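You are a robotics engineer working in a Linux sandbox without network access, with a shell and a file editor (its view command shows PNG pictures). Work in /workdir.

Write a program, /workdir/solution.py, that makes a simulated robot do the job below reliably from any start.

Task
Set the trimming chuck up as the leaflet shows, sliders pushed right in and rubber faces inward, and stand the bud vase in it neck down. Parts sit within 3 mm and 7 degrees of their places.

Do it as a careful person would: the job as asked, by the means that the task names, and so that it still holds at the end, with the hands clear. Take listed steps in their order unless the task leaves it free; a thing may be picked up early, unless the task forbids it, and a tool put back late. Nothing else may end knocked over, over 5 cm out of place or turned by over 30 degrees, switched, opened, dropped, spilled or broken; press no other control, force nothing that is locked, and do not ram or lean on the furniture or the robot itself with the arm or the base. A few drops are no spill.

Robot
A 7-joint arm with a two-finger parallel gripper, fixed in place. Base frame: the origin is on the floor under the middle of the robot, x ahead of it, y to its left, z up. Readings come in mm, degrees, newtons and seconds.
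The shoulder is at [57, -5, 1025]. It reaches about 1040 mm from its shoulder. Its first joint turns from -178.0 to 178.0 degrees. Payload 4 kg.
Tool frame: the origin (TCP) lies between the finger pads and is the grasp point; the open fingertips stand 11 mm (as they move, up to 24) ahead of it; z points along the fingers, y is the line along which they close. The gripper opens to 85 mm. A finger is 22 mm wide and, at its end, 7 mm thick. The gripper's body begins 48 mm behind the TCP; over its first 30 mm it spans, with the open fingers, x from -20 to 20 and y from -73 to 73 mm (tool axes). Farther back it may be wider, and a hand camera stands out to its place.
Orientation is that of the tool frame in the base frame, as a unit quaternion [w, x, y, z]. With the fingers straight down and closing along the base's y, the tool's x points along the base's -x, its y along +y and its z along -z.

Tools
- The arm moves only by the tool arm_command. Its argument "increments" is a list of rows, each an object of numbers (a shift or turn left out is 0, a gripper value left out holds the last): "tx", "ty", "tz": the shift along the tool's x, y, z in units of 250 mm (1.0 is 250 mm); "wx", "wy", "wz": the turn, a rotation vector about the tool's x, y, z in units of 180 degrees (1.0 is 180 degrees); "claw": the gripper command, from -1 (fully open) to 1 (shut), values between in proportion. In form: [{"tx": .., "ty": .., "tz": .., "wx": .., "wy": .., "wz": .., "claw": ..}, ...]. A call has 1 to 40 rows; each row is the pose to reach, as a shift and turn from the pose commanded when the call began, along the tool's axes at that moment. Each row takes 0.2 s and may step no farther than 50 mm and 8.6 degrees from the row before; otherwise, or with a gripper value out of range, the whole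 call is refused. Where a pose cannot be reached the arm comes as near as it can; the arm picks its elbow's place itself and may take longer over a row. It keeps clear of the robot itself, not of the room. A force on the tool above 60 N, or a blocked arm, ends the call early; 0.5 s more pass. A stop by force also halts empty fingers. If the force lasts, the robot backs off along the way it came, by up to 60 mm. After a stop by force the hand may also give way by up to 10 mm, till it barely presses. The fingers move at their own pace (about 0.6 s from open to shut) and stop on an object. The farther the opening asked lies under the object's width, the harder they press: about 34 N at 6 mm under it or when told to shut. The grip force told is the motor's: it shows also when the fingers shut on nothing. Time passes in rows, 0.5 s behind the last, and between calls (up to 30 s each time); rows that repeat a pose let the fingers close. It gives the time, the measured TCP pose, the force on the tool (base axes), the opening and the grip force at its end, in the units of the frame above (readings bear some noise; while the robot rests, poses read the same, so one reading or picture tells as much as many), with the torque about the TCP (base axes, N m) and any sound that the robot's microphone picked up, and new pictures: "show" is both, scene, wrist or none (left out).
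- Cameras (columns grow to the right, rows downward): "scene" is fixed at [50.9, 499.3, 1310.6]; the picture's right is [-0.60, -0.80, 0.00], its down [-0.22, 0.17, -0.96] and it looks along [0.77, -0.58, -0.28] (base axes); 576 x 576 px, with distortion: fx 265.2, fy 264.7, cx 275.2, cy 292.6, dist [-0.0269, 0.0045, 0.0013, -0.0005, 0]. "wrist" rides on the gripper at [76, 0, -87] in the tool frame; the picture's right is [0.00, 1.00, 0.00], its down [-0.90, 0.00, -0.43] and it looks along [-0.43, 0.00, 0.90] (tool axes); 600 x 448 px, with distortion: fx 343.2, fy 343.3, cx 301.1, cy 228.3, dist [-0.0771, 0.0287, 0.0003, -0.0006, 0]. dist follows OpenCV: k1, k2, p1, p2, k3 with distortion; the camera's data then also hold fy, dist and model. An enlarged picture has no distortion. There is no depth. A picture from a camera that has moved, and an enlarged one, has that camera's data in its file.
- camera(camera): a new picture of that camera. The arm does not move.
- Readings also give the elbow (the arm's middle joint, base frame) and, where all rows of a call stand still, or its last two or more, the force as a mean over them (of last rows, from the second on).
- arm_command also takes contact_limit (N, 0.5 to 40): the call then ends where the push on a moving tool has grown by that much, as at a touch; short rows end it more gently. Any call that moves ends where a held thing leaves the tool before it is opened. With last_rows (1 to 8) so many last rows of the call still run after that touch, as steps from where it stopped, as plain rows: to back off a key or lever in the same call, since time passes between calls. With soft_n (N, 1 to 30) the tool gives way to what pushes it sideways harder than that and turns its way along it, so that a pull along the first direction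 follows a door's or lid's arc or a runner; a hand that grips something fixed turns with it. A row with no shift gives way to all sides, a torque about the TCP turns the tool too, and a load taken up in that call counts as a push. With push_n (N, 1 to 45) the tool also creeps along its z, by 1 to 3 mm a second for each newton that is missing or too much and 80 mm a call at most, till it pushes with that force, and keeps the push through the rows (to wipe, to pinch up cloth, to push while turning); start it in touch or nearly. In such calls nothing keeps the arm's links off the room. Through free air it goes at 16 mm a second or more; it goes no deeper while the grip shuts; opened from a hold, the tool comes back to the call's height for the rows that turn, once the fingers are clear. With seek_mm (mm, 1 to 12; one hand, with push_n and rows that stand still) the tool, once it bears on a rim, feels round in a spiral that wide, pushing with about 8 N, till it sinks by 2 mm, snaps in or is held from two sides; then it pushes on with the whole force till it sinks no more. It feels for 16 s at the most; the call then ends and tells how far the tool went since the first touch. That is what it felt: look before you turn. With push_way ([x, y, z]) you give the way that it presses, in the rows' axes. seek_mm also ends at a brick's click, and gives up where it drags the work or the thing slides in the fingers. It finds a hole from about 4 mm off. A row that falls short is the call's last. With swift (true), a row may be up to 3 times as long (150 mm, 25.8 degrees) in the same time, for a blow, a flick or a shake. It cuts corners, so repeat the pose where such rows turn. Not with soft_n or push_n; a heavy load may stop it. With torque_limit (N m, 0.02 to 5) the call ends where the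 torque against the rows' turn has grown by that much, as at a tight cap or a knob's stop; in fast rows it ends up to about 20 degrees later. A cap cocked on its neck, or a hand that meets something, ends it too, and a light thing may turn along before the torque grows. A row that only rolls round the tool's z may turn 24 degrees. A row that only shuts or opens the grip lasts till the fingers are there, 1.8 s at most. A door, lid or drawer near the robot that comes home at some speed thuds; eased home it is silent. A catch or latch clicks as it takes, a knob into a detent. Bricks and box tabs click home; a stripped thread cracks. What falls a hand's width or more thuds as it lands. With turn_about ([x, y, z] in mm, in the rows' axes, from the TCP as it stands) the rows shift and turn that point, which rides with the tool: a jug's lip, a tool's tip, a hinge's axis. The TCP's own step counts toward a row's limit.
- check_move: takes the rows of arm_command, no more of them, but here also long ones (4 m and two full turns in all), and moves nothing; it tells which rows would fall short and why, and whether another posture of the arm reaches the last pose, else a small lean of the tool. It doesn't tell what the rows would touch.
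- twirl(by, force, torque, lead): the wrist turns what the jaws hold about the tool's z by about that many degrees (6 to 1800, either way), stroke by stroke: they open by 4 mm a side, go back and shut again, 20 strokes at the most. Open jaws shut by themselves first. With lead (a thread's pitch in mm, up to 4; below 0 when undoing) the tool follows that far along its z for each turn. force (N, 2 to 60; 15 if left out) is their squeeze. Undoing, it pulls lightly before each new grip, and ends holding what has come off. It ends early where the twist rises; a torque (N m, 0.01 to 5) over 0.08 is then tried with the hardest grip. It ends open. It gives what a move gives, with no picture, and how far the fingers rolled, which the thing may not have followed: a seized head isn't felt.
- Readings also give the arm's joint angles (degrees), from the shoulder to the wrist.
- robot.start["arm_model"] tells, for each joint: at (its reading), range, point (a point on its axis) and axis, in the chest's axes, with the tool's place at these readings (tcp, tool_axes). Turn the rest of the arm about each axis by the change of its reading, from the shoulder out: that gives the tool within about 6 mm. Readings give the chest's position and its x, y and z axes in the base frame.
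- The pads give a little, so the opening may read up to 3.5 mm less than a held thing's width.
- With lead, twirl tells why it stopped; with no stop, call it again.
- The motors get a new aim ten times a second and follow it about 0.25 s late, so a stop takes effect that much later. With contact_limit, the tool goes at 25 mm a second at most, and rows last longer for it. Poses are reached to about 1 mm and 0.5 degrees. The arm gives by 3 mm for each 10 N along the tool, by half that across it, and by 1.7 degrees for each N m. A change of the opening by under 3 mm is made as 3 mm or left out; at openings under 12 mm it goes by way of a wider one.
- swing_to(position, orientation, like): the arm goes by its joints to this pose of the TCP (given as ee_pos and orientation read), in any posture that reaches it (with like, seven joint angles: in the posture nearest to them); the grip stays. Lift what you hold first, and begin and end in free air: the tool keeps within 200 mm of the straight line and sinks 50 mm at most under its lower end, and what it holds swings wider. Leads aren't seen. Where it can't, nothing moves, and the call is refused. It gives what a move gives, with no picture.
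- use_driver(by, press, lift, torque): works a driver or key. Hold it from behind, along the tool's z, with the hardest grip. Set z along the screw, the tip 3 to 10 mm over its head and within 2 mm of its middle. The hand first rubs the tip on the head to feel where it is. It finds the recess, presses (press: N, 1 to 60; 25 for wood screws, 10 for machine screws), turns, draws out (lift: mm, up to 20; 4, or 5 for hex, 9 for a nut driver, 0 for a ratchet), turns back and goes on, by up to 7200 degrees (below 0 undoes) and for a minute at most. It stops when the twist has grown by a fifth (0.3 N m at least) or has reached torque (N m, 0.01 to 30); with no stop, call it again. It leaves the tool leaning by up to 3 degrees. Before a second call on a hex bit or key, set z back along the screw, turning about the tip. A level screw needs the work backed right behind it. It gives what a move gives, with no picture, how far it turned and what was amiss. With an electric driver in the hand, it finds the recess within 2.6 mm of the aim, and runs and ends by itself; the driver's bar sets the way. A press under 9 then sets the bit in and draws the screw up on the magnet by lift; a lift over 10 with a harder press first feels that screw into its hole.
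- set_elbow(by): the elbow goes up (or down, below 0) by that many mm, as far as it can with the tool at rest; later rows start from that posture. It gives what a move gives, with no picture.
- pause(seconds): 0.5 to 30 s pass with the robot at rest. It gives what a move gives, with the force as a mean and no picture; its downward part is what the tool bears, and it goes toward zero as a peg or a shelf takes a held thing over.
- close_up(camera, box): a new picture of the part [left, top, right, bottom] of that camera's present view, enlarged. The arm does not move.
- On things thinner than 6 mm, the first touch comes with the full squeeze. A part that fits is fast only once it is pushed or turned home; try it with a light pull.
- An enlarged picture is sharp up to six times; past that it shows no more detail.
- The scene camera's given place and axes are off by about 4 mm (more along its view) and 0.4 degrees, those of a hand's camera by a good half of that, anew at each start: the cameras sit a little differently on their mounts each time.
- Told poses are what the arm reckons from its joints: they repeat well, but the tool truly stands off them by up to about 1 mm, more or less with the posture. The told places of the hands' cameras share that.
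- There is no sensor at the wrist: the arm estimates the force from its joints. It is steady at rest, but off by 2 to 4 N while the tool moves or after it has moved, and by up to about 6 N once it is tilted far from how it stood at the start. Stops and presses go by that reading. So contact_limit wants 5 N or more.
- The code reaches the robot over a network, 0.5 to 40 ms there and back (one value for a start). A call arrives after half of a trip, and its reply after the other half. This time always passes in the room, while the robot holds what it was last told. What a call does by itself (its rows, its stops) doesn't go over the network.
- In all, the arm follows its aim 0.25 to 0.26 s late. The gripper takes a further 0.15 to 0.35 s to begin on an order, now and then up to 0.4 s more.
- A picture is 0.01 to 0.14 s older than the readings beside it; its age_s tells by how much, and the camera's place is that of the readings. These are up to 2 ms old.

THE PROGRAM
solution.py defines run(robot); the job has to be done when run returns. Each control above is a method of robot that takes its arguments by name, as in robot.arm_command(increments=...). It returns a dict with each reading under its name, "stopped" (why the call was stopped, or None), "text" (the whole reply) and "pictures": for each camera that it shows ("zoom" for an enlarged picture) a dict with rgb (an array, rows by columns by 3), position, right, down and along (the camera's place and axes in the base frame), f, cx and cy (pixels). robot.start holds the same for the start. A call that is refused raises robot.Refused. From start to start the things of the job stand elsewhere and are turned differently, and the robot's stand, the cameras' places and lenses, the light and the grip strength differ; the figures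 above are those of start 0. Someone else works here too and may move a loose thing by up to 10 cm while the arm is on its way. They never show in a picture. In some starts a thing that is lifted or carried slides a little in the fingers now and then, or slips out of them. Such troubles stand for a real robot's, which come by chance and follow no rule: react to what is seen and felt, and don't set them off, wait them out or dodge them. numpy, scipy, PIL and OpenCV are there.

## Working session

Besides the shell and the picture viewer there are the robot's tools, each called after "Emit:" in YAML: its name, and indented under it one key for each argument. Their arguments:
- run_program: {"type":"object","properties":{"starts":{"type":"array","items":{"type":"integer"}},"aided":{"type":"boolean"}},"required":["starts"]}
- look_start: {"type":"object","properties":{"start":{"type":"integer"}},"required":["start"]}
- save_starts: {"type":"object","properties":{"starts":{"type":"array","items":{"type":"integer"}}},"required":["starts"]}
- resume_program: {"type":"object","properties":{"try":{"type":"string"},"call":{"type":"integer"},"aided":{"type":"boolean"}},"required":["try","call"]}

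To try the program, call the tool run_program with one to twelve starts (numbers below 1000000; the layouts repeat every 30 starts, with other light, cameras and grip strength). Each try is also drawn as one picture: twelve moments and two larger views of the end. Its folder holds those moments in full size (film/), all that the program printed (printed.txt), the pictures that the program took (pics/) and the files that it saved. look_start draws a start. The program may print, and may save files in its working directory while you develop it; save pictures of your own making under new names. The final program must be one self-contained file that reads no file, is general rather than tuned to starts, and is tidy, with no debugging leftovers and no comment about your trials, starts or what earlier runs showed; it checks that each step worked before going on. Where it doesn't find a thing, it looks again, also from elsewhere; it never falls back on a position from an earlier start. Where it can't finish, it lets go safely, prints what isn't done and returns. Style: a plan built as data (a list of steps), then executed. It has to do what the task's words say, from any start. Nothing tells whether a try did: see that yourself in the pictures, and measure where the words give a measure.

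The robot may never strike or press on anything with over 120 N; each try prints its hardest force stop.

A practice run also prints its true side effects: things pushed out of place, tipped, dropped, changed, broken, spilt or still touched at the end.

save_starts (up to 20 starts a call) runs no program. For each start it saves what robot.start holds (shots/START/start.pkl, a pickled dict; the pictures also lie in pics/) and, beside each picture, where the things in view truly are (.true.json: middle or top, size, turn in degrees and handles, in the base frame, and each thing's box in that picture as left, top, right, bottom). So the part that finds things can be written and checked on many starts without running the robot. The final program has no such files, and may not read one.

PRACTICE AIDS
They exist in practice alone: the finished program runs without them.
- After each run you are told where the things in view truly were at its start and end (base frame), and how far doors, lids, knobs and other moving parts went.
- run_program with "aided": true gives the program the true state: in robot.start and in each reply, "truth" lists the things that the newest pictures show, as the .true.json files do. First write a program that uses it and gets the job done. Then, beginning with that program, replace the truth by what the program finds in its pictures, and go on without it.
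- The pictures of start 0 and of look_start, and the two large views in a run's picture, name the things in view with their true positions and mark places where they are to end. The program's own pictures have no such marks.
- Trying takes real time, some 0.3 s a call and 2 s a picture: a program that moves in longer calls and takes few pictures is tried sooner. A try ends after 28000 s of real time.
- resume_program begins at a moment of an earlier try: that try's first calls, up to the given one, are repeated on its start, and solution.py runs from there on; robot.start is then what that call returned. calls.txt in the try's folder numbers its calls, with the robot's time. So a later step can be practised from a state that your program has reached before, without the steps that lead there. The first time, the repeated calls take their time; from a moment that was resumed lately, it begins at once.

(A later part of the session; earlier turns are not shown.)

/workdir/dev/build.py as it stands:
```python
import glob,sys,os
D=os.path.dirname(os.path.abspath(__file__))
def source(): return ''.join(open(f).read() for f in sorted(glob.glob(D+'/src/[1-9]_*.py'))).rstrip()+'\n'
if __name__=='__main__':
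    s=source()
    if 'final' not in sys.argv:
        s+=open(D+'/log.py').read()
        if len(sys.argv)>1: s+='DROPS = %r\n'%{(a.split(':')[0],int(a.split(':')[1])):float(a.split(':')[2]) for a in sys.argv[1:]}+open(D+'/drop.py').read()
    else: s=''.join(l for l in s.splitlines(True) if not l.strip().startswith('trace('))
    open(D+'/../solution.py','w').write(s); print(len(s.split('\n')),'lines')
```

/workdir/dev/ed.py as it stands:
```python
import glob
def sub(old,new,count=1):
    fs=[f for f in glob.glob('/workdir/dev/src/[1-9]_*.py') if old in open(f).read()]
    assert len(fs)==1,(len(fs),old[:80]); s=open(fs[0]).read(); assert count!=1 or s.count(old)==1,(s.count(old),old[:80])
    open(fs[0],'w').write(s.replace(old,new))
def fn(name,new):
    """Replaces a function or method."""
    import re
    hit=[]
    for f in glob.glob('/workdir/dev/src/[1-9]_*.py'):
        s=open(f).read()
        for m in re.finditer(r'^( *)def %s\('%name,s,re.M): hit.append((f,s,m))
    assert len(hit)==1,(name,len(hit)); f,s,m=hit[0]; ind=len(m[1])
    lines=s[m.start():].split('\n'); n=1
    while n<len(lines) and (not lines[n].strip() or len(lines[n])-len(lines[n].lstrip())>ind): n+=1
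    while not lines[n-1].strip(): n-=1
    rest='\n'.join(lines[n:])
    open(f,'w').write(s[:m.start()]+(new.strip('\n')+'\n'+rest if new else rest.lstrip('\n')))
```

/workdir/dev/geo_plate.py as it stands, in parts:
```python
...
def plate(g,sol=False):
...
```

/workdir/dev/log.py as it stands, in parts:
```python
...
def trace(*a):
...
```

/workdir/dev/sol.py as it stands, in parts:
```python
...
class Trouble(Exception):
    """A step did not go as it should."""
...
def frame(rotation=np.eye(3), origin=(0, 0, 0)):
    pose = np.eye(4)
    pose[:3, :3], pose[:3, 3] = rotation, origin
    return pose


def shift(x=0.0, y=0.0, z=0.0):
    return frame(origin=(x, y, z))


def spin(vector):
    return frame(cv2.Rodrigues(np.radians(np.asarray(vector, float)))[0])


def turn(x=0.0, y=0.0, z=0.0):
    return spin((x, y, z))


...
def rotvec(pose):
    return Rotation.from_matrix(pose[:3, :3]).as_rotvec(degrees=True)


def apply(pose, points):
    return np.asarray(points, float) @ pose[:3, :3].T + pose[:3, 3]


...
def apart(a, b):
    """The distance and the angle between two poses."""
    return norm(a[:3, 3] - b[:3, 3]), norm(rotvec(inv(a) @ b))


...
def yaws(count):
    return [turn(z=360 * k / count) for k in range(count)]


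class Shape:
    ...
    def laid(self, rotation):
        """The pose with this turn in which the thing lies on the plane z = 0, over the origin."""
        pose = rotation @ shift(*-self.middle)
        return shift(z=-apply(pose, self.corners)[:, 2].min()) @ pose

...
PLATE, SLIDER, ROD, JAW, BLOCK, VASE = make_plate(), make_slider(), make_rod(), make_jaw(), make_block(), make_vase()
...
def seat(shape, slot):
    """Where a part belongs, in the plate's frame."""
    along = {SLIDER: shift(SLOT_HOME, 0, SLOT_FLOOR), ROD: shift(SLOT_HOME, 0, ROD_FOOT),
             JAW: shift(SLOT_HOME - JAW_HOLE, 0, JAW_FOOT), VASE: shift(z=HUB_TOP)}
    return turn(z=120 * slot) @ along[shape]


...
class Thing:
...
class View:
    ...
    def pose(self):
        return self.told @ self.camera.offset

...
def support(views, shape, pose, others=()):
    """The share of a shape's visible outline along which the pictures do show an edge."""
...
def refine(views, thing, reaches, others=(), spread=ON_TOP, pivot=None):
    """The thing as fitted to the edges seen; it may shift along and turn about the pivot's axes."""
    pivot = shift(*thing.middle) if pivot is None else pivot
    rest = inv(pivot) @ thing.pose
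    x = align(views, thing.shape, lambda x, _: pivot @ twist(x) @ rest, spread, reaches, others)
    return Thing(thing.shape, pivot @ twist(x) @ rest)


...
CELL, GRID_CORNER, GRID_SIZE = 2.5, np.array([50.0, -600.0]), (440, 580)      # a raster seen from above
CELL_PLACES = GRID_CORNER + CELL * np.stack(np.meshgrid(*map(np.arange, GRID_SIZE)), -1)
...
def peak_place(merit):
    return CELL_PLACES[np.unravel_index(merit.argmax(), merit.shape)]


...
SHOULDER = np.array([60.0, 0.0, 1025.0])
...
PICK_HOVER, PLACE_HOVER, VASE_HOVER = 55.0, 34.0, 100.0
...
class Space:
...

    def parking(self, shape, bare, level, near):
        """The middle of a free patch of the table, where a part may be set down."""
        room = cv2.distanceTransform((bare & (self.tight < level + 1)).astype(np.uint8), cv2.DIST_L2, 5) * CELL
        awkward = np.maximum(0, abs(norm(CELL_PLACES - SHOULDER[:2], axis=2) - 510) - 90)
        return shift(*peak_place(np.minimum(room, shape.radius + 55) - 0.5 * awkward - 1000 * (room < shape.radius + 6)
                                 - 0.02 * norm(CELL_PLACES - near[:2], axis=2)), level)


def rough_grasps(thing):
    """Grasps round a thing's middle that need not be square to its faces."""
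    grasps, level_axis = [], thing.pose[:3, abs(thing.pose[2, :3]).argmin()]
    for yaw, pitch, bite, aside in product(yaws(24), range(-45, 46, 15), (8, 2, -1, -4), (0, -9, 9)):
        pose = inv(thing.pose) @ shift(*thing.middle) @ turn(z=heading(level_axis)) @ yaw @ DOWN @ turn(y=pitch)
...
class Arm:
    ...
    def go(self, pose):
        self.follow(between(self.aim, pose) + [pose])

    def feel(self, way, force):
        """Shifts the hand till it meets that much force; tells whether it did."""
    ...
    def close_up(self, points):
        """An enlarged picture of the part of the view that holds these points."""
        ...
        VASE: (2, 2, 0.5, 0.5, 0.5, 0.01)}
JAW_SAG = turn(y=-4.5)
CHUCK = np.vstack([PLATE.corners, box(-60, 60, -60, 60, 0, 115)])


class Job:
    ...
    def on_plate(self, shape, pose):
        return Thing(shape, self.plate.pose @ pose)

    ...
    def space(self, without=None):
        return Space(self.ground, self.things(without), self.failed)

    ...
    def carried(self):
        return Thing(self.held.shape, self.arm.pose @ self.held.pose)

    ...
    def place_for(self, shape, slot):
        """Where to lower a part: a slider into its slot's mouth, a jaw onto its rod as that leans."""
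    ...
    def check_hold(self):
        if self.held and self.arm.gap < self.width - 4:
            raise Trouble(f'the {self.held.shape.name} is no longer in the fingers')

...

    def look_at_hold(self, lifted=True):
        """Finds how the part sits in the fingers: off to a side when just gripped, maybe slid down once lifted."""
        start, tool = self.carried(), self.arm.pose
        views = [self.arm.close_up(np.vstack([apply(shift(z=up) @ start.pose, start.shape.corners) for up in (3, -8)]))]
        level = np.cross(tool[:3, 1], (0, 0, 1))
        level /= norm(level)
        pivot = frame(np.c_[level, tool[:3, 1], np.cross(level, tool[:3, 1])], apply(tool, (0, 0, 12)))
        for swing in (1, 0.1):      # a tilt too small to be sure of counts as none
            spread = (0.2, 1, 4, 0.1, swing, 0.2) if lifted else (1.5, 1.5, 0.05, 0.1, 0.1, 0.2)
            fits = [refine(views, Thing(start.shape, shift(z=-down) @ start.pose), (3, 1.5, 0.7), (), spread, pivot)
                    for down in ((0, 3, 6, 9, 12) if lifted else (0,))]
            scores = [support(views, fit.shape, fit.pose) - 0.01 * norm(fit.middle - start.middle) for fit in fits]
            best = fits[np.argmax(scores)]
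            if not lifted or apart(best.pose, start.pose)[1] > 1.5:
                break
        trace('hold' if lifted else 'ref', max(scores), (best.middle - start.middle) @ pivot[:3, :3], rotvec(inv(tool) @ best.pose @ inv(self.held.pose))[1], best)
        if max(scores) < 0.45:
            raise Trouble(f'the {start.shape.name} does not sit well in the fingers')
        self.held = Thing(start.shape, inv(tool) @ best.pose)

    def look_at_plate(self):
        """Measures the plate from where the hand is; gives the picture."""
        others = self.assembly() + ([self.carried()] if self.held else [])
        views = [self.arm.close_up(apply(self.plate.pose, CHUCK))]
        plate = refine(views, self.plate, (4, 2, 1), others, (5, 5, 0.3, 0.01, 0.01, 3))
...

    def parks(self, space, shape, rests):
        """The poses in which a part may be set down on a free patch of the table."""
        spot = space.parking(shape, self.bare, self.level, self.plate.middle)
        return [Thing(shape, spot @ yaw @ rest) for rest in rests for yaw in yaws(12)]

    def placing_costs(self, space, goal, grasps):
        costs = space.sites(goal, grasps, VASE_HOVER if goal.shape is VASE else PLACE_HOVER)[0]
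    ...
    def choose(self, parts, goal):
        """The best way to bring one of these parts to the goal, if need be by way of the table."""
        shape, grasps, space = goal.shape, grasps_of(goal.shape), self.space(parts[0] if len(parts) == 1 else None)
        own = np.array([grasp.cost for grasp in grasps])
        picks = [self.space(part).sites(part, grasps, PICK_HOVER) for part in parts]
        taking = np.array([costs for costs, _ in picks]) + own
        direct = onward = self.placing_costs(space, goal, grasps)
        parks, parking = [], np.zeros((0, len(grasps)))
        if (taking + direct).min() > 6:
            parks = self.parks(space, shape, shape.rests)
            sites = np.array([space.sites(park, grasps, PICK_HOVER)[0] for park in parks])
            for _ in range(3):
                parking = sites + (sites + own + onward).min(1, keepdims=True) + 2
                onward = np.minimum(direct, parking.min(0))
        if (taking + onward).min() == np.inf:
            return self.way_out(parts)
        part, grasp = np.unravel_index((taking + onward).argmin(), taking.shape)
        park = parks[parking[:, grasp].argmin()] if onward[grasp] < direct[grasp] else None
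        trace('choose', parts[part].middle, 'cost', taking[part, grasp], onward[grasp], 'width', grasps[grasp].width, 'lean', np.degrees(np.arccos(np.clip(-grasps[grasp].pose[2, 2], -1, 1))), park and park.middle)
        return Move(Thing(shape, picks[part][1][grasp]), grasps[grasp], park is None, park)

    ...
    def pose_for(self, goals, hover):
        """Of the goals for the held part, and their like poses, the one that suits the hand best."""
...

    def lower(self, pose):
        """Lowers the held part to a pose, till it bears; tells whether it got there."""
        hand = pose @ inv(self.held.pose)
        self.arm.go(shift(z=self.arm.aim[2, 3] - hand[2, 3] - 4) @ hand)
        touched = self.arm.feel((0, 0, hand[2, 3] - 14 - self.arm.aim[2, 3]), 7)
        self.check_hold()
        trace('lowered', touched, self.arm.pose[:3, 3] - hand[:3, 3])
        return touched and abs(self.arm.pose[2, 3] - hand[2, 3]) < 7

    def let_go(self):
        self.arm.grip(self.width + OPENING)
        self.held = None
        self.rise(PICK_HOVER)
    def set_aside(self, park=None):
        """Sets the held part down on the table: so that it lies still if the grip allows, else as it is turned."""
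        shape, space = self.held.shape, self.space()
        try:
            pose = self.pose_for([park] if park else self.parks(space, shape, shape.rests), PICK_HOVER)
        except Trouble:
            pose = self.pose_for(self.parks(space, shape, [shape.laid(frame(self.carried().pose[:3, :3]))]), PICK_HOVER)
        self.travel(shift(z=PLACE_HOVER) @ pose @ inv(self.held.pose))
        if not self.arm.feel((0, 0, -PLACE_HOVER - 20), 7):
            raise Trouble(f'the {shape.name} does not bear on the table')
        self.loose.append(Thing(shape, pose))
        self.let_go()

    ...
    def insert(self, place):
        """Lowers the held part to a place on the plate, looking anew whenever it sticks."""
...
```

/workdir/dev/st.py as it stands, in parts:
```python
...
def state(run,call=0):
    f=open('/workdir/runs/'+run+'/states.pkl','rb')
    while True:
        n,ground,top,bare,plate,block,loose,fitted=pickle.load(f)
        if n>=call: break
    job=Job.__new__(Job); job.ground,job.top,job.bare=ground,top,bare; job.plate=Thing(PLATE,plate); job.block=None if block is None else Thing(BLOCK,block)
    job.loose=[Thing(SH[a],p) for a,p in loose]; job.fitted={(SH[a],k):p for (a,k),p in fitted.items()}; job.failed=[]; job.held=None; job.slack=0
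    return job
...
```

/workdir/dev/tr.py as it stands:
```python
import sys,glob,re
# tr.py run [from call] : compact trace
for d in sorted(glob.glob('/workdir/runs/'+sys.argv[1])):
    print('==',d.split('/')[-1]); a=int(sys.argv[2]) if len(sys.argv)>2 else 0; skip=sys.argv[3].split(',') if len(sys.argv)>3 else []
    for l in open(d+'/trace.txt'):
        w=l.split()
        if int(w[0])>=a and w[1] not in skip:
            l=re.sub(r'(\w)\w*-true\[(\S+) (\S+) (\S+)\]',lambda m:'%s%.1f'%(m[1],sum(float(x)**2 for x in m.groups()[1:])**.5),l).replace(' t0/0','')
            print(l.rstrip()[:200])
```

```bash
cd /workdir; python3 - <<'EOF'
import sys; sys.path.insert(0,'dev')
from ed import *
fn('look_at_hold','''
    def look_at_hold(self, lifted=True):
        """Finds how the part sits in the fingers: off to a side when just gripped, maybe slid down once lifted."""
        start, tool = self.carried(), self.arm.pose
        views = [self.arm.close_up(np.vstack([apply(shift(z=up) @ start.pose, start.shape.corners) for up in (3, -8)]))]
        level = np.cross(tool[:3, 1], (0, 0, 1))
        level /= norm(level)
        pivot = frame(np.c_[level, tool[:3, 1], np.cross(level, tool[:3, 1])], apply(tool, (0, 0, 12)))

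        def best_hold(spread, tilts=(0,)):
            moves = [shift(*start.middle - (0, 0, down)) @ spin(tilt * tool[:3, 1]) @ shift(*-start.middle)
                     for down, tilt in product(range(0, 16 if lifted else 1, 3), tilts)]
            fits = [refine(views, Thing(start.shape, move @ start.pose), (3, 1.5, 0.7), (), spread, pivot) for move in moves]
            scores = [support(views, fit.shape, fit.pose) - 0.01 * norm(fit.middle - start.middle) for fit in fits]
            return max(scores), fits[np.argmax(scores)]

        score, best = best_hold(SWUNG if lifted else OFF_CENTRE)
        if lifted and apart(best.pose, start.pose)[1] < 1.5:      # a tilt too small to be sure of counts as none
            score, best = best_hold(SLID)
        trace('hold' if lifted else 'ref', score, (best.middle - start.middle) @ pivot[:3, :3], rotvec(inv(tool) @ best.pose @ inv(self.held.pose))[1], best)
        self.held = Thing(start.shape, inv(tool) @ best.pose)
        if score < 0.45 or (lifted and start.shape is JAW and best_hold(SWUNG, (-11, 11))[0] > score + 0.12):
            raise Trouble(f'the {start.shape.name} does not sit well in the fingers')
''')
sub('''JAW_SAG = turn(y=-4.5)
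''','''JAW_SAG = turn(y=-4.5)
# How far a held part may be shifted and turned between the pads.
OFF_CENTRE, SLID, SWUNG = (1.5, 1.5, 0.05, 0.1, 0.1, 0.2), (0.2, 1, 4, 0.1, 0.1, 0.2), (0.2, 1, 4, 0.1, 1, 0.2)
''')
fn('lower','''
    def lower(self, pose):
        """Lowers the held part to a pose, till it bears; tells whether it has gone in far enough to be let go."""
        shape, hand = self.held.shape, pose @ inv(self.held.pose)
        self.arm.go(shift(z=self.arm.aim[2, 3] - hand[2, 3] - 4) @ hand)
        touched = self.arm.feel((0, 0, hand[2, 3] - 14 - self.arm.aim[2, 3]), 7)
        self.check_hold()
        trace('lowered', touched, self.arm.pose[:3, 3] - hand[:3, 3])
        if not touched:
            raise Trouble(f'the {shape.name} meets nothing at its place')
        return -7 < self.arm.pose[2, 3] - hand[2, 3] < (10 if shape in (ROD, JAW) else 7)
''')
EOF
python3 dev/tr.py 032_start4 149 | sed -n 1,50p | cut -c1-200
```

```text
== 032_start4
149 plate 0.93 [-0.5 -0.2 -0.4] 0.05
149 confirm 1 0.75 [1.0 -0.1 0.0] [-0.0 0.1 0.6] s0.1
149 STEP push slider 3 right in
149 way out 0.30 32 0.00
152 look 0.97 s0.7 t81/99
155 gripped 32.40 [0.6 -0.5 0.1]
160 way out 0.00 32 0.00
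164 look 0.97 s1.7 t81/99
167 gripped 32.00 [-0.1 0.5 -0.5]
172 way out 0.00 32 0.00
175 look 0.97 s1.0 t81/99
178 gripped 32.00 [-0.2 -0.4 0.2]
183 way out 0.00 32 0.00
186 look 0.98 s1.0 t81/99
189 gripped 32.00 [-0.3 -0.1 -0.4]
194 way out 0.00 32 0.00
197 look 0.97 s1.4 t81/99
200 gripped 32.00 [-0.2 -0.2 0.1]
205 TROUBLE no good grip on the slider was found
230 inspect slider 0 0.80 [0.4 -0.4 0.2] [0.0 -0.0 -0.1]
230 inspect slider 1 0.80 [0.6 -0.1 0.3] [0.0 -0.3 -0.8]
233 rods [10.0 10.0 9.7]
233 survey 739.72 p0.7 b0.7 s1.0 s0.3 r0.5 r0.7 r0.3 s4.8 t0/99 j0.8 j1.3 j0.6 v1.0
233 STEP push slider 3 right in
233 choose [520.9 -166.6 757.7] cost 1.02 0.00 width 20 lean 0.00 None
236 look 0.55 s6.5 t0/99
236 TROUBLE the slider is not where it was seen
261 inspect rod 0 0.36 [0.2 0.1 -0.1] [-0.3 -0.3 1.7]
261 inspect slider 0 0.80 [0.4 -0.4 0.5] [0.0 0.2 0.1]
261 inspect slider 1 0.80 [0.6 -0.1 0.5] [0.0 -0.2 -0.6]
264 rods [10.0 10.0 9.6]
264 fallen slider [522.5 -165.0 753.7] 0.69 s4.8 t0/99 0.67 s5.8 t90/99 0.85 s1.0 t81/99 0.79 s6.2 t0/99 0.87 s1.3 t83/99
264 fallen slider [520.0 -157.5 793.7] 0.70 s4.8 t0/99 0.65 s4.5 t90/99 0.85 s1.0 t81/99 0.78 s6.3 t0/99 0.87 s1.3 t83/99
264 fallen slider [515.0 -97.5 865.7] 0.39 s45.4 t8/99
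270 closer 3 0.93 s0.7 t81/99
270 survey 739.73 p0.7 b0.7 s1.0 s0.5 r0.4 r0.7 r0.4 j0.6 j1.2 j0.5 v0.9 s0.7 t81/99
270 STEP push slider 3 right in
270 choose [520.5 -165.8 752.5] cost 1.43 10.07 width 32 lean 90.00 [462.5 242.5 752.5]
274 look 0.97 s1.3 t81/99
277 gripped 32.00 [0.3 0.0 -0.0]
282 choose [462.5 242.5 752.5] cost 2.88 4.85 width 32 lean 60.00 [462.5 242.5 757.7]
285 look 0.91 s1.4 t81/99
288 gripped 32.00 [0.3 -0.0 -0.1]
293 choose [462.5 242.5 757.7] cost 0.00 0.00 width 20 lean 0.00 None
297 look 0.83 s0.6
300 gripped 20.20 [0.3 -0.7 0.0]
301 ref 0.83 [1.2 -0.4 0.0] 0.02 s0.9
304 plate 0.88 [0.6 0.3 0.2] -0.02
305 hold 0.94 [-0.3 -0.4 -1.4] 0.03 s1.3 t0/2
```

```bash
cd /workdir; python3 - <<'EOF'
import sys; sys.path.insert(0,'dev')
from ed import *
fn('parking','''
    def parking(self, shape, bare, level, near):
        """The middles of free patches of the table where a part may be set down, the best first."""
        room = cv2.distanceTransform((bare & (self.tight < level + 1)).astype(np.uint8), cv2.DIST_L2, 5) * CELL
        awkward = np.maximum(0, abs(norm(CELL_PLACES - SHOULDER[:2], axis=2) - 510) - 90)
        merit = (np.minimum(room, shape.radius + 55) - 0.5 * awkward - 1000 * (room < shape.radius + 6)
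                 - 0.02 * norm(CELL_PLACES - near[:2], axis=2))
        while True:
            spot = peak_place(merit)
            yield shift(*spot, level)
            merit -= 200 * (norm(CELL_PLACES - spot, axis=2) < 80)
''')
fn('parks','''
    def parks(self, space, shape, rests):
        """For one free patch of the table after another, the poses in which a part may be set down there."""
        for spot in space.parking(shape, self.bare, self.level, self.plate.middle):
            yield [Thing(shape, spot @ yaw @ rest) for rest in rests for yaw in yaws(12)]
''')
sub('''        parks, parking = [], np.zeros((0, len(grasps)))
        if (taking + direct).min() > 6:
            parks = self.parks(space, shape, shape.rests)
            sites = np.array([space.sites(park, grasps, PICK_HOVER)[0] for park in parks])
            for _ in range(3):
''','''        parks, sites = [], np.zeros((0, len(grasps)))
        for bearable, more in zip((6, 13, 20, 20), self.parks(space, shape, shape.rests)):
            if (taking + onward).min() < bearable:
                break
            parks += more
            sites = np.vstack([sites, [space.sites(park, grasps, PICK_HOVER)[0] for park in more]])
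            for _ in range(3):
''')
sub('''            pose = self.pose_for([park] if park else self.parks(space, shape, shape.rests), PICK_HOVER)
        except Trouble:
            pose = self.pose_for(self.parks(space, shape, [shape.laid(frame(self.carried().pose[:3, :3]))]), PICK_HOVER)
''','''            pose = self.pose_for([park] if park else next(self.parks(space, shape, shape.rests)), PICK_HOVER)
        except Trouble:
            as_held = shape.laid(frame(self.carried().pose[:3, :3]))
            pose = self.pose_for(next(self.parks(space, shape, [as_held])), PICK_HOVER)
''')
EOF
cat > /tmp/q1.py <<'EOF'
import sys; sys.path.insert(0,'/workdir/dev')
from st import *
job=state('032_start4',100)
S=[t for t in job.loose if t.shape is SLIDER]; print([(t.middle,t.upright) for t in S])
ly=[t for t in S if not t.upright][0]
job.loose=[t for t in job.loose if t.shape is not SLIDER or t is ly]
for k in (0,1): job.fitted[SLIDER,k]=seat(SLIDER,k)
sp=job.space(ly)
for s,_ in zip(sp.parking(SLIDER,job.bare,job.level,job.plate.middle),range(5)): print(s[:3,3])
parts=[ly]
for i in range(4):
    t0=time.time(); m=job.choose(parts,job.on_plate(SLIDER,job.place_for(SLIDER,2))); print(time.time()-t0)
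    if m.direct or m.park is None: break
    job.loose.remove(parts[0]); job.loose.append(m.park); parts=[m.park]
EOF
python3 /tmp/q1.py
```

```text
[(array([686.99, 337.52, 757.93]), True), (array([662.09, 298.  , 757.93]), True), (array([523.21, 375.98, 752.68]), False)]
[ 520.   -165.    739.93]
[ 462.5  -222.5   739.93]
[462.5  242.5  739.93]
[467.5   92.5  739.93]
[440.   400.   739.93]
    choose [523.2 376.0 752.7] cost 5.11 3.97 width 32 lean 45.00 [462.5 -222.5 757.9]
2.5640125274658203
    choose [462.5 -222.5 757.9] cost 0.84 0.00 width 20 lean 0.00 None
0.14792251586914062
```

```bash
cd /workdir; cp -r dev/src dev/src_bak_033; python3 dev/build.py; cat dev/ev.py
```

```text
1826 lines
from t import *
# final true errors of aided runs, relative to the plate
for d in sorted(sum((glob.glob('/workdir/runs/'+a+'*') for a in sys.argv[1:]),[]),key=lambda d:(d.split('_start')[0],int(d.split('start')[1]))):
    T=[]
    with open(d+'/log.pkl','rb') as f:
        R=[]
        while True:
            try: R.append(pickle.load(f)[2].get('truth'))
            except EOFError: break
    for t in [t for t in R if t][::-1][:8]:
        for o in t:
            if o['name'] in NAMES and not any(q['name']==o['name'] and norm(np.subtract(q['centre'],o['centre']))<9 for q in T): T.append(o)
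    pl=[o for o in T if o['name']=='chuck plate'][0]; P=shift(*pl['centre'][:2],740)@turn(z=pl['yaw']+30); out=[]; worst=0
    for s in (SLIDER,ROD,JAW,VASE):
        for k in range(1 if s is VASE else 3):
            g=P@seat(s,k); m=apply(g,s.middle); c=[o for o in T if NAMES[o['name']] is s]
            if not c: out.append('?'); continue
            o=min(c,key=lambda o:norm(o['centre']-m)); per={SLIDER:180,ROD:90,JAW:360,VASE:1e-9}[s]
            yaw=(o['yaw']-heading(g[:,0])+per/2)%per-per/2
            out.append('%s%.1f/%d%s'%(s.name[0],norm(o['centre']-m),o['tilt'],'y%.0f'%yaw if abs(yaw)>1.5 else ''))
    print(os.path.basename(d),len(R),*out,'| troubles',open(d+'/trace.txt').read().count('TROUBLE'))
```

Emit:
run_program:
  starts: [120,121,122,123,124,125,126,127,128,129,130,131]
  aided: true

```text
start 120: the program ran to its end; ended at 313 s after 229 calls; force stops 0; side effects: none; picture: runs/033_start120/film.png
truly, at the start (base frame, mm): chuck plate middle [720.0, 105.0, 753.0], turned -90.0 degrees; chuck slider middle [648.0, 336.0, 758.0], turned 144.0 degrees; square rod middle [578.0, -98.0, 781.0], turned -80.0 degrees; chuck jaw middle [571.0, 280.0, 754.0], turned 166.0 degrees; chuck slider middle [627.0, 279.0, 758.0], turned -1.0 degrees; square rod middle [585.0, -133.0, 781.0], turned -80.0 degrees; chuck jaw middle [727.0, 342.0, 754.0], turned 91.0 degrees; chuck slider middle [800.0, 269.0, 758.0], turned 52.0 degrees; square rod middle [591.0, -169.0, 781.0], turned -80.0 degrees; chuck jaw middle [556.0, 94.0, 754.0], turned -78.0 degrees; upturned bud vase middle [731.0, -119.0, 793.0], turned -54.0 degrees; rod block middle [585.0, -133.0, 752.0], turned -80.0 degrees; bisque collar middle [696.0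, -73.0, 755.0], turned -85.0 degrees
truly, at the end (base frame, mm): chuck plate middle [720.0, 105.0, 753.0], turned -90.0 degrees; chuck slider middle [748.0, 154.0, 770.0], turned -120.0 degrees; chuck jaw middle [672.0, 106.0, 836.0], turned 180.0 degrees; chuck slider middle [664.0, 105.0, 770.0], turned 0.0 degrees; square rod middle [664.0, 105.0, 803.0], turned 0.0 degrees; chuck jaw middle [744.0, 65.0, 836.0], turned -60.0 degrees; chuck slider middle [748.0, 57.0, 770.0], turned -60.0 degrees; chuck jaw middle [744.0, 146.0, 836.0], turned 60.0 degrees; upturned bud vase middle [720.0, 105.0, 820.0], turned -55.0 degrees; bisque collar middle [696.0, -73.0, 755.0], turned -85.0 degrees; leaflet middle [971.0, 56.0, 873.0], turned -87.0 degrees; rod block middle [583.0, -134.0, 752.0], turned -80.0 degrees
Done: the chuck is set up and the vase stands in it.

start 121: the program ran to its end; ended at 378 s after 282 calls; force stops 0; side effects: none; picture: runs/033_start121/film.png
truly, at the start (base frame, mm): chuck plate middle [534.0, 78.0, 753.0], turned -87.0 degrees; chuck slider middle [489.0, 317.0, 758.0], turned -157.0 degrees; square rod middle [493.0, -149.0, 781.0], turned -118.0 degrees; chuck jaw middle [421.0, 285.0, 754.0], turned -131.0 degrees; chuck slider middle [620.0, 257.0, 758.0], turned -144.0 degrees; square rod middle [476.0, -181.0, 781.0], turned -118.0 degrees; chuck jaw middle [547.0, 267.0, 754.0], turned 105.0 degrees; chuck slider middle [680.0, 236.0, 758.0], turned 175.0 degrees; square rod middle [459.0, -212.0, 781.0], turned -118.0 degrees; chuck jaw middle [720.0, 322.0, 754.0], turned -56.0 degrees; upturned bud vase middle [675.0, -153.0, 793.0], turned 56.0 degrees; bisque collar middle [595.0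, -140.0, 755.0], turned -90.0 degrees; rod block middle [476.0, -181.0, 752.0], turned -118.0 degrees; leaflet middle [825.0, 55.0, 873.0], turned -90.0 degrees
truly, at the end (base frame, mm): chuck plate middle [534.0, 78.0, 753.0], turned -87.0 degrees; chuck slider middle [559.0, 129.0, 770.0], turned -117.0 degrees; square rod middle [565.0, 32.0, 803.0], turned -147.0 degrees; chuck jaw middle [488.0, 77.0, 836.0], turned -177.0 degrees; chuck slider middle [478.0, 76.0, 770.0], turned -177.0 degrees; square rod middle [479.0, 76.0, 803.0], turned -87.0 degrees; chuck jaw middle [556.0, 122.0, 836.0], turned 63.0 degrees; chuck slider middle [565.0, 32.0, 770.0], turned -57.0 degrees; chuck jaw middle [561.0, 40.0, 836.0], turned -57.0 degrees; upturned bud vase middle [535.0, 79.0, 820.0], turned 60.0 degrees; leaflet middle [825.0, 55.0, 873.0], turned -90.0 degrees; bisque collar middle [595.0, -140.0, 755.0], turned -90.0 degrees; rod block middle [475.0, -180.0, 752.0], turned -118.0 degrees
Trouble: the slider is not seen in its place.
Done: the chuck is set up and the vase stands in it.

start 122: the program ran to its end; ended at 312 s after 230 calls; force stops 0; side effects: none; picture: runs/033_start122/film.png
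truly, at the start (base frame, mm): chuck plate middle [676.0, 156.0, 753.0], turned -89.0 degrees; chuck slider middle [700.0, 417.0, 758.0], turned 10.0 degrees; square rod middle [520.0, -10.0, 781.0], turned -119.0 degrees; chuck jaw middle [601.0, 376.0, 754.0], turned 163.0 degrees; chuck slider middle [666.0, 309.0, 758.0], turned -93.0 degrees; square rod middle [503.0, -42.0, 781.0], turned -119.0 degrees; chuck jaw middle [477.0, 415.0, 754.0], turned -173.0 degrees; chuck slider middle [782.0, 389.0, 758.0], turned 28.0 degrees; square rod middle [485.0, -73.0, 781.0], turned -119.0 degrees; chuck jaw middle [747.0, 331.0, 754.0], turned -32.0 degrees; upturned bud vase middle [699.0, -70.0, 793.0], turned 68.0 degrees
truly, at the end (base frame, mm): chuck plate middle [676.0, 156.0, 753.0], turned -89.0 degrees; chuck slider middle [620.0, 156.0, 770.0], turned 1.0 degrees; square rod middle [703.0, 206.0, 803.0], turned -119.0 degrees; chuck jaw middle [698.0, 197.0, 835.0], turned 61.0 degrees; chuck slider middle [703.0, 206.0, 770.0], turned -119.0 degrees; square rod middle [621.0, 156.0, 803.0], turned -89.0 degrees; chuck jaw middle [629.0, 157.0, 836.0], turned -179.0 degrees; chuck slider middle [706.0, 108.0, 770.0], turned -59.0 degrees; chuck jaw middle [701.0, 117.0, 836.0], turned -59.0 degrees; upturned bud vase middle [676.0, 156.0, 820.0], turned 75.0 degrees; leaflet middle [928.0, 164.0, 873.0], turned -89.0 degrees; bisque collar middle [643.0, -53.0, 755.0], turned -65.0 degrees; rod block middle [502.0, -42.0, 752.0], turned -119.0 degrees
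Done: the chuck is set up and the vase stands in it.

start 123: the program ran to its end; ended at 325 s after 234 calls; force stops 0; side effects: none; picture: runs/033_start123/film.png
truly, at the start (base frame, mm): chuck plate middle [620.0, 155.0, 753.0], turned -90.0 degrees; chuck slider middle [572.0, 392.0, 758.0], turned -143.0 degrees; square rod middle [487.0, -37.0, 781.0], turned -103.0 degrees; chuck jaw middle [429.0, 232.0, 754.0], turned 18.0 degrees; chuck slider middle [548.0, 319.0, 758.0], turned 55.0 degrees; square rod middle [479.0, -72.0, 781.0], turned -103.0 degrees; chuck jaw middle [479.0, 360.0, 754.0], turned -127.0 degrees; chuck slider middle [638.0, 326.0, 758.0], turned 32.0 degrees; square rod middle [471.0, -107.0, 781.0], turned -103.0 degrees; chuck jaw middle [719.0, 350.0, 754.0], turned 35.0 degrees; upturned bud vase middle [769.0, -79.0, 793.0], turned -8.0 degrees; red thumb nut middle [560.0, -315.0, 876.0], turned -90.0 degrees; rod block middle [479.0, -72.0, 752.0], turned -103.0 degrees; torn screen middle [650.0, -220.0, 760.0], turned -90.0 degrees; brush bridge middle [560.0, -400.0, 853.0], turned -90.0 degrees; bisque collar middle [645.0, -40.0, 755.0], turned -90.0 degrees
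truly, at the end (base frame, mm): chuck plate middle [620.0, 155.0, 753.0], turned -90.0 degrees; chuck slider middle [564.0, 156.0, 770.0], turned 180.0 degrees; chuck jaw middle [643.0, 194.0, 835.0], turned 60.0 degrees; chuck slider middle [649.0, 107.0, 770.0], turned -60.0 degrees; square rod middle [564.0, 156.0, 803.0], turned -90.0 degrees; chuck jaw middle [572.0, 156.0, 836.0], turned 180.0 degrees; chuck slider middle [649.0, 204.0, 770.0], turned 60.0 degrees; square rod middle [648.0, 203.0, 803.0], turned -30.0 degrees; chuck jaw middle [645.0, 114.0, 836.0], turned -60.0 degrees; upturned bud vase middle [619.0, 153.0, 820.0], turned 47.0 degrees; leaflet middle [860.0, 216.0, 873.0], turned -91.0 degrees; bisque collar middle [645.0, -40.0, 755.0], turned -90.0 degrees; rod block middle [480.0, -72.0, 752.0], turned -103.0 degrees
Done: the chuck is set up and the vase stands in it.

start 124: the program ran to its end; ended at 303 s after 226 calls; force stops 0; side effects: none; picture: runs/033_start124/film.png
truly, at the start (base frame, mm): chuck plate middle [637.0, 165.0, 753.0], turned -94.0 degrees; chuck slider middle [448.0, 389.0, 758.0], turned 65.0 degrees; square rod middle [462.0, 4.0, 781.0], turned -98.0 degrees; chuck jaw middle [418.0, 163.0, 754.0], turned -56.0 degrees; chuck slider middle [687.0, 337.0, 758.0], turned 142.0 degrees; square rod middle [457.0, -32.0, 781.0], turned -98.0 degrees; chuck jaw middle [471.0, 333.0, 754.0], turned -147.0 degrees; chuck slider middle [619.0, 372.0, 758.0], turned 156.0 degrees; square rod middle [452.0, -67.0, 781.0], turned -98.0 degrees; chuck jaw middle [551.0, 328.0, 754.0], turned -114.0 degrees; upturned bud vase middle [586.0, -32.0, 793.0], turned -145.0 degrees
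truly, at the end (base frame, mm): chuck plate middle [637.0, 165.0, 753.0], turned -94.0 degrees; chuck slider middle [581.0, 170.0, 770.0], turned -4.0 degrees; chuck jaw middle [664.0, 203.0, 836.0], turned 56.0 degrees; chuck slider middle [662.0, 114.0, 770.0], turned 116.0 degrees; square rod middle [581.0, 170.0, 803.0], turned -94.0 degrees; chuck jaw middle [589.0, 169.0, 836.0], turned 176.0 degrees; chuck slider middle [668.0, 211.0, 770.0], turned 56.0 degrees; chuck jaw middle [658.0, 123.0, 836.0], turned -64.0 degrees; upturned bud vase middle [636.0, 165.0, 820.0], turned -148.0 degrees; leaflet middle [879.0, 176.0, 873.0], turned -89.0 degrees; bisque collar middle [645.0, -40.0, 755.0], turned -90.0 degrees; rod block middle [457.0, -32.0, 752.0], turned -98.0 degrees
Done: the chuck is set up and the vase stands in it.

start 125: the program ran to its end; ended at 501 s after 347 calls; force stops 0; side effects: none; picture: runs/033_start125/film.png
truly, at the start (base frame, mm): chuck plate middle [662.0, 4.0, 753.0], turned -93.0 degrees; chuck slider middle [556.0, 252.0, 758.0], turned 106.0 degrees; square rod middle [500.0, -159.0, 781.0], turned -87.0 degrees; chuck jaw middle [483.0, 93.0, 754.0], turned -111.0 degrees; chuck slider middle [535.0, 179.0, 758.0], turned 0.0 degrees; square rod middle [502.0, -195.0, 781.0], turned -87.0 degrees; chuck jaw middle [504.0, -23.0, 754.0], turned -15.0 degrees; chuck slider middle [621.0, 165.0, 758.0], turned -34.0 degrees; square rod middle [504.0, -231.0, 781.0], turned -87.0 degrees; chuck jaw middle [714.0, 192.0, 754.0], turned 129.0 degrees; upturned bud vase middle [665.0, -248.0, 793.0], turned -140.0 degrees; rod block middle [502.0, -195.0, 752.0], turned -87.0 degrees;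 bisque collar middle [658.0, -196.0, 755.0], turned -113.0 degrees
truly, at the end (base frame, mm): chuck plate middle [662.0, 4.0, 753.0], turned -93.0 degrees; chuck slider middle [689.0, -47.0, 770.0], turned 117.0 degrees; square rod middle [688.0, -46.0, 803.0], turned -63.0 degrees; chuck jaw middle [684.0, -37.0, 835.0], turned -63.0 degrees; chuck slider middle [606.0, 6.0, 770.0], turned -3.0 degrees; square rod middle [607.0, 6.0, 803.0], turned -93.0 degrees; chuck jaw middle [690.0, 43.0, 836.0], turned 57.0 degrees; chuck slider middle [694.0, 51.0, 770.0], turned 57.0 degrees; chuck jaw middle [616.0, 5.0, 836.0], turned 177.0 degrees; upturned bud vase middle [663.0, 5.0, 820.0], turned -134.0 degrees; leaflet middle [925.0, 5.0, 873.0], turned -90.0 degrees; bisque collar middle [658.0, -196.0, 755.0], turned -113.0 degrees; rod block middle [501.0, -195.0, 752.0], turned -87.0 degrees
Trouble: stopped in row 2: the held thing left the tool; the commanded pose is now the measured one.
Trouble: the fingers missed the slider.
Trouble: the jaw is not where it was seen.
Done: the chuck is set up and the vase stands in it.

start 126: the program ran to its end; ended at 322 s after 248 calls; force stops 0; side effects: none; picture: runs/033_start126/film.png
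truly, at the start (base frame, mm): chuck plate middle [570.0, 55.0, 753.0], turned -90.0 degrees; chuck slider middle [362.0, 247.0, 758.0], turned -154.0 degrees; square rod middle [500.0, -119.0, 781.0], turned -113.0 degrees; chuck jaw middle [588.0, 284.0, 754.0], turned 11.0 degrees; chuck slider middle [390.0, 115.0, 758.0], turned -18.0 degrees; square rod middle [486.0, -152.0, 781.0], turned -113.0 degrees; chuck jaw middle [688.0, 258.0, 754.0], turned -4.0 degrees; chuck slider middle [557.0, 213.0, 758.0], turned 1.0 degrees; square rod middle [472.0, -185.0, 781.0], turned -113.0 degrees; chuck jaw middle [684.0, 336.0, 754.0], turned -68.0 degrees; upturned bud vase middle [709.0, -163.0, 793.0], turned -95.0 degrees; red thumb nut middle [510.0, -415.0, 876.0], turned -90.0 degrees; rod block middle [486.0, -152.0, 752.0], turned -113.0 degrees; bisque collar middle [595.0, -140.0, 755.0], turned -90.0 degrees; torn screen middle [600.0, -320.0, 760.0], turned -90.0 degrees; brush bridge middle [510.0, -500.0, 853.0], turned -90.0 degrees
truly, at the end (base frame, mm): chuck plate middle [570.0, 55.0, 753.0], turned -90.0 degrees; chuck slider middle [598.0, 104.0, 770.0], turned -120.0 degrees; chuck jaw middle [595.0, 96.0, 836.0], turned 60.0 degrees; chuck slider middle [598.0, 7.0, 770.0], turned -60.0 degrees; square rod middle [514.0, 55.0, 803.0], turned -90.0 degrees; chuck jaw middle [594.0, 15.0, 836.0], turned -60.0 degrees; chuck slider middle [514.0, 56.0, 770.0], turned 0.0 degrees; square rod middle [599.0, 104.0, 803.0], turned -30.0 degrees; chuck jaw middle [523.0, 55.0, 836.0], turned -180.0 degrees; upturned bud vase middle [570.0, 56.0, 820.0], turned -93.0 degrees; leaflet middle [832.0, 115.0, 873.0], turned -90.0 degrees; bisque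 collar middle [595.0, -140.0, 755.0], turned -90.0 degrees; rod block middle [485.0, -152.0, 752.0], turned -113.0 degrees
Done: the chuck is set up and the vase stands in it.

start 127: the program ran to its end; ended at 588 s after 368 calls; force stops 0; side effects: none; picture: runs/033_start127/film.png
truly, at the start (base frame, mm): chuck plate middle [586.0, 211.0, 753.0], turned -178.0 degrees; chuck slider middle [366.0, 378.0, 758.0], turned 96.0 degrees; square rod middle [478.0, 43.0, 781.0], turned -101.0 degrees; chuck jaw middle [417.0, 444.0, 754.0], turned 145.0 degrees; chuck slider middle [587.0, 455.0, 758.0], turned 104.0 degrees; square rod middle [471.0, 8.0, 781.0], turned -101.0 degrees; chuck jaw middle [488.0, 410.0, 754.0], turned 111.0 degrees; chuck slider middle [572.0, 381.0, 758.0], turned -22.0 degrees; square rod middle [465.0, -27.0, 781.0], turned -101.0 degrees; chuck jaw middle [634.0, 398.0, 754.0], turned 11.0 degrees; upturned bud vase middle [597.0, 12.0, 799.0], turned -118.0 degrees; rod block middle [471.0, 8.0, 752.0], turned -101.0 degrees; bisque collar middle [597.0, 12.0, 755.0], turned -118.0 degrees; leaflet middle [828.0, 139.0, 873.0], turned -88.0 degrees
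truly, at the end (base frame, mm): chuck plate middle [586.0, 211.0, 753.0], turned -178.0 degrees; chuck slider middle [583.0, 268.0, 770.0], turned 92.0 degrees; square rod middle [538.0, 181.0, 803.0], turned -58.0 degrees; chuck jaw middle [584.0, 258.0, 836.0], turned 92.0 degrees; chuck slider middle [538.0, 181.0, 770.0], turned 32.0 degrees; square rod middle [583.0, 267.0, 803.0], turned -88.0 degrees; chuck jaw middle [628.0, 190.0, 836.0], turned -28.0 degrees; chuck slider middle [635.0, 185.0, 770.0], turned -28.0 degrees; chuck jaw middle [545.0, 186.0, 836.0], turned -148.0 degrees; upturned bud vase middle [586.0, 211.0, 820.0], turned -91.0 degrees; leaflet middle [828.0, 139.0, 873.0], turned -88.0 degrees; bisque collar middle [597.0, 12.0, 755.0], turned -118.0 degrees; rod block middle [469.0, 8.0, 752.0], turned -101.0 degrees
Trouble: the rod is not where it was seen.
Trouble: the rod is not where it was seen.
Trouble: the rod is not where it was seen.
Done: the chuck is set up and the vase stands in it.

start 128: the program ran to its end; ended at 352 s after 251 calls; force stops 0; side effects: none; picture: runs/033_start128/film.png
truly, at the start (base frame, mm): chuck plate middle [670.0, 155.0, 753.0], turned -90.0 degrees; chuck slider middle [482.0, 321.0, 758.0], turned 177.0 degrees; square rod middle [555.0, -35.0, 781.0], turned -79.0 degrees; chuck jaw middle [561.0, 380.0, 754.0], turned -42.0 degrees; chuck slider middle [598.0, 308.0, 758.0], turned -6.0 degrees; square rod middle [562.0, -70.0, 781.0], turned -79.0 degrees; chuck jaw middle [749.0, 317.0, 754.0], turned -167.0 degrees; chuck slider middle [668.0, 338.0, 758.0], turned -98.0 degrees; square rod middle [569.0, -105.0, 781.0], turned -79.0 degrees; chuck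 jaw middle [762.0, 415.0, 754.0], turned 99.0 degrees; upturned bud vase middle [736.0, -94.0, 793.0], turned -75.0 degrees; rod block middle [562.0, -70.0, 752.0], turned -79.0 degrees
truly, at the end (base frame, mm): chuck plate middle [670.0, 155.0, 753.0], turned -90.0 degrees; chuck slider middle [698.0, 204.0, 770.0], turned -120.0 degrees; square rod middle [698.0, 107.0, 803.0], turned -60.0 degrees; chuck jaw middle [694.0, 196.0, 836.0], turned 60.0 degrees; chuck slider middle [614.0, 155.0, 770.0], turned 0.0 degrees; square rod middle [614.0, 155.0, 803.0], turned 0.0 degrees; chuck jaw middle [622.0, 155.0, 836.0], turned -180.0 degrees; chuck slider middle [698.0, 106.0, 770.0], turned 120.0 degrees; chuck jaw middle [694.0, 115.0, 836.0], turned -60.0 degrees; upturned bud vase middle [669.0, 155.0, 820.0], turned -82.0 degrees; leaflet middle [931.0, 164.0, 873.0], turned -89.0 degrees; bisque collar middle [695.0, -40.0, 755.0], turned -90.0 degrees; rod block middle [562.0, -70.0, 752.0], turned -79.0 degrees
Done: the chuck is set up and the vase stands in it.

start 129: the program ran to its end; ended at 730 s after 407 calls; force stops 0; side effects: none; picture: runs/033_start129/film.png
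truly, at the start (base frame, mm): chuck plate middle [670.0, 105.0, 753.0], turned -90.0 degrees; chuck slider middle [613.0, 362.0, 758.0], turned 31.0 degrees; square rod middle [523.0, -59.0, 781.0], turned -74.0 degrees; chuck jaw middle [747.0, 288.0, 754.0], turned 131.0 degrees; chuck slider middle [587.0, 258.0, 758.0], turned -111.0 degrees; square rod middle [533.0, -93.0, 781.0], turned -74.0 degrees; chuck jaw middle [482.0, 134.0, 754.0], turned 105.0 degrees; chuck slider middle [671.0, 286.0, 758.0], turned 6.0 degrees; square rod middle [543.0, -128.0, 781.0], turned -74.0 degrees; chuck jaw middle [725.0, 384.0, 754.0], turned 89.0 degrees; upturned bud vase middle [776.0, -65.0, 793.0], turned 177.0 degrees; red thumb nut middle [610.0, -365.0, 876.0], turned -90.0 degrees; rod block middle [533.0, -93.0, 752.0], turned -74.0 degrees; brush bridge middle [610.0, -450.0, 853.0], turned -90.0 degrees; new screen middle [610.0, -450.0, 827.0], turned -90.0 degrees; bisque collar middle [695.0, -90.0, 755.0], turned -90.0 degrees
truly, at the end (base frame, mm): chuck plate middle [670.0, 105.0, 753.0], turned -90.0 degrees; chuck slider middle [614.0, 105.0, 770.0], turned 0.0 degrees; chuck jaw middle [695.0, 63.0, 836.0], turned -60.0 degrees; chuck slider middle [698.0, 154.0, 770.0], turned -120.0 degrees; square rod middle [615.0, 106.0, 803.0], turned 0.0 degrees; chuck jaw middle [694.0, 145.0, 836.0], turned 60.0 degrees; chuck slider middle [699.0, 56.0, 770.0], turned -60.0 degrees; chuck jaw middle [624.0, 106.0, 836.0], turned -180.0 degrees; upturned bud vase middle [671.0, 103.0, 820.0], turned -16.0 degrees; leaflet middle [923.0, 121.0, 873.0], turned -90.0 degrees; bisque collar middle [695.0, -90.0, 755.0], turned -90.0 degrees; rod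 block middle [533.0, -94.0, 752.0], turned -74.0 degrees
Trouble: the fingers missed the vase.
Trouble: the vase is not where it was seen.
Trouble: the vase is not where it was seen.
Trouble: the vase is not where it was seen.
Done: the chuck is set up and the vase stands in it.

start 130: the program ran to its end; ended at 337 s after 244 calls; force stops 0; side effects: none; picture: runs/033_start130/film.png
truly, at the start (base frame, mm): chuck plate middle [691.0, 9.0, 753.0], turned -87.0 degrees; chuck slider middle [500.0, 130.0, 758.0], turned -119.0 degrees; square rod middle [508.0, -51.0, 781.0], turned -83.0 degrees; chuck jaw middle [480.0, 13.0, 754.0], turned 81.0 degrees; chuck slider middle [613.0, 207.0, 758.0], turned -28.0 degrees; square rod middle [512.0, -87.0, 781.0], turned -83.0 degrees; chuck jaw middle [561.0, 249.0, 754.0], turned -84.0 degrees; chuck slider middle [700.0, 168.0, 758.0], turned 49.0 degrees; square rod middle [516.0, -123.0, 781.0], turned -83.0 degrees; chuck jaw middle [764.0, 268.0, 754.0], turned 111.0 degrees; upturned bud vase middle [694.0, -183.0, 793.0], turned -96.0 degrees; rod block middle [512.0, -87.0, 752.0], turned -83.0 degrees; bisque collar middle [647.0, -208.0, 755.0], turned -61.0 degrees
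truly, at the end (base frame, mm): chuck plate middle [691.0, 9.0, 753.0], turned -87.0 degrees; chuck slider middle [721.0, -39.0, 770.0], turned 122.0 degrees; square rod middle [635.0, 5.0, 803.0], turned -87.0 degrees; chuck jaw middle [717.0, -31.0, 836.0], turned -58.0 degrees; chuck slider middle [717.0, 59.0, 770.0], turned 62.0 degrees; chuck jaw middle [713.0, 51.0, 836.0], turned 62.0 degrees; chuck slider middle [635.0, 6.0, 770.0], turned 3.0 degrees; square rod middle [721.0, -39.0, 803.0], turned -58.0 degrees; chuck jaw middle [644.0, 6.0, 836.0], turned -177.0 degrees; upturned bud vase middle [691.0, 9.0, 820.0], turned -88.0 degrees; leaflet middle [929.0, 28.0, 873.0], turned -91.0 degrees; rod block middle [511.0, -87.0, 752.0], turned -84.0 degrees; bisque collar middle [647.0, -208.0, 755.0], turned -61.0 degrees
Done: the chuck is set up and the vase stands in it.

start 131: the program ran to its end; ended at 609 s after 499 calls; force stops 0; side effects: chuck jaw is still touched; picture: runs/033_start131/film.png
truly, at the start (base frame, mm): chuck plate middle [675.0, 58.0, 753.0], turned -86.0 degrees; chuck slider middle [538.0, 233.0, 758.0], turned -101.0 degrees; square rod middle [552.0, -143.0, 781.0], turned -93.0 degrees; chuck jaw middle [510.0, 80.0, 754.0], turned 71.0 degrees; chuck slider middle [620.0, 212.0, 758.0], turned 88.0 degrees; square rod middle [550.0, -179.0, 781.0], turned -93.0 degrees; chuck jaw middle [650.0, 274.0, 754.0], turned -92.0 degrees; chuck slider middle [707.0, 221.0, 758.0], turned 139.0 degrees; square rod middle [548.0, -215.0, 781.0], turned -93.0 degrees; chuck jaw middle [805.0, 305.0, 754.0], turned -143.0 degrees; upturned bud vase middle [774.0, -193.0, 793.0], turned -132.0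 degrees; red thumb nut middle [610.0, -415.0, 876.0], turned -90.0 degrees; rod block middle [550.0, -179.0, 752.0], turned -93.0 degrees; brush bridge middle [610.0, -500.0, 853.0], turned -90.0 degrees; new screen middle [610.0, -500.0, 827.0], turned -90.0 degrees; red thumb nut middle [610.0, -585.0, 876.0], turned -90.0 degrees
truly, at the end (base frame, mm): chuck plate middle [675.0, 58.0, 753.0], turned -86.0 degrees; chuck slider middle [707.0, 11.0, 770.0], turned 124.0 degrees; square rod middle [708.0, 11.0, 803.0], turned -56.0 degrees; chuck jaw middle [696.0, 98.0, 835.0], turned 64.0 degrees; chuck slider middle [619.0, 54.0, 770.0], turned 4.0 degrees; square rod middle [620.0, 54.0, 803.0], turned -86.0 degrees; chuck jaw middle [630.0, 55.0, 836.0], turned -176.0 degrees; chuck slider middle [701.0, 108.0, 770.0], turned -116.0 degrees; square rod middle [701.0, 107.0, 803.0], turned -26.0 degrees; chuck jaw middle [702.0, 17.0, 959.0], turned -57.0 degrees; upturned bud vase middle [774.0, -193.0, 793.0], turned -132.0 degrees; leaflet middle [925.0, 55.0, 873.0], turned -90.0 degrees; bisque collar middle [734.0, -155.0, 755.0], turned -88.0 degrees; rod block middle [550.0, -179.0, 752.0], turned -93.0 degrees; torn screen middle [700.0, -320.0, 760.0], turned -90.0 degrees
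Trouble: stopped in row 31: the held thing left the tool; the commanded pose is now the measured one.
Trouble: the jaw does not go into its place.
Trouble: the jaw does not go into its place.
Trouble: the jaw does not go into its place.
Trouble: the jaw does not go into its place.
Trouble: the jaw cannot be set down with this grip.
Trouble: the jaw cannot be set down with this grip.
Trouble: the jaw cannot be set down with this grip.
Trouble: the jaw cannot be set down with this grip.
Trouble: the jaw cannot be set down with this grip.
Trouble: the jaw cannot be set down with this grip.
The hand could not be freed: the jaw cannot be set down with this grip.
Not done: put a jaw on rod 3, rubber face inward; stand the vase neck down between the jaws
```

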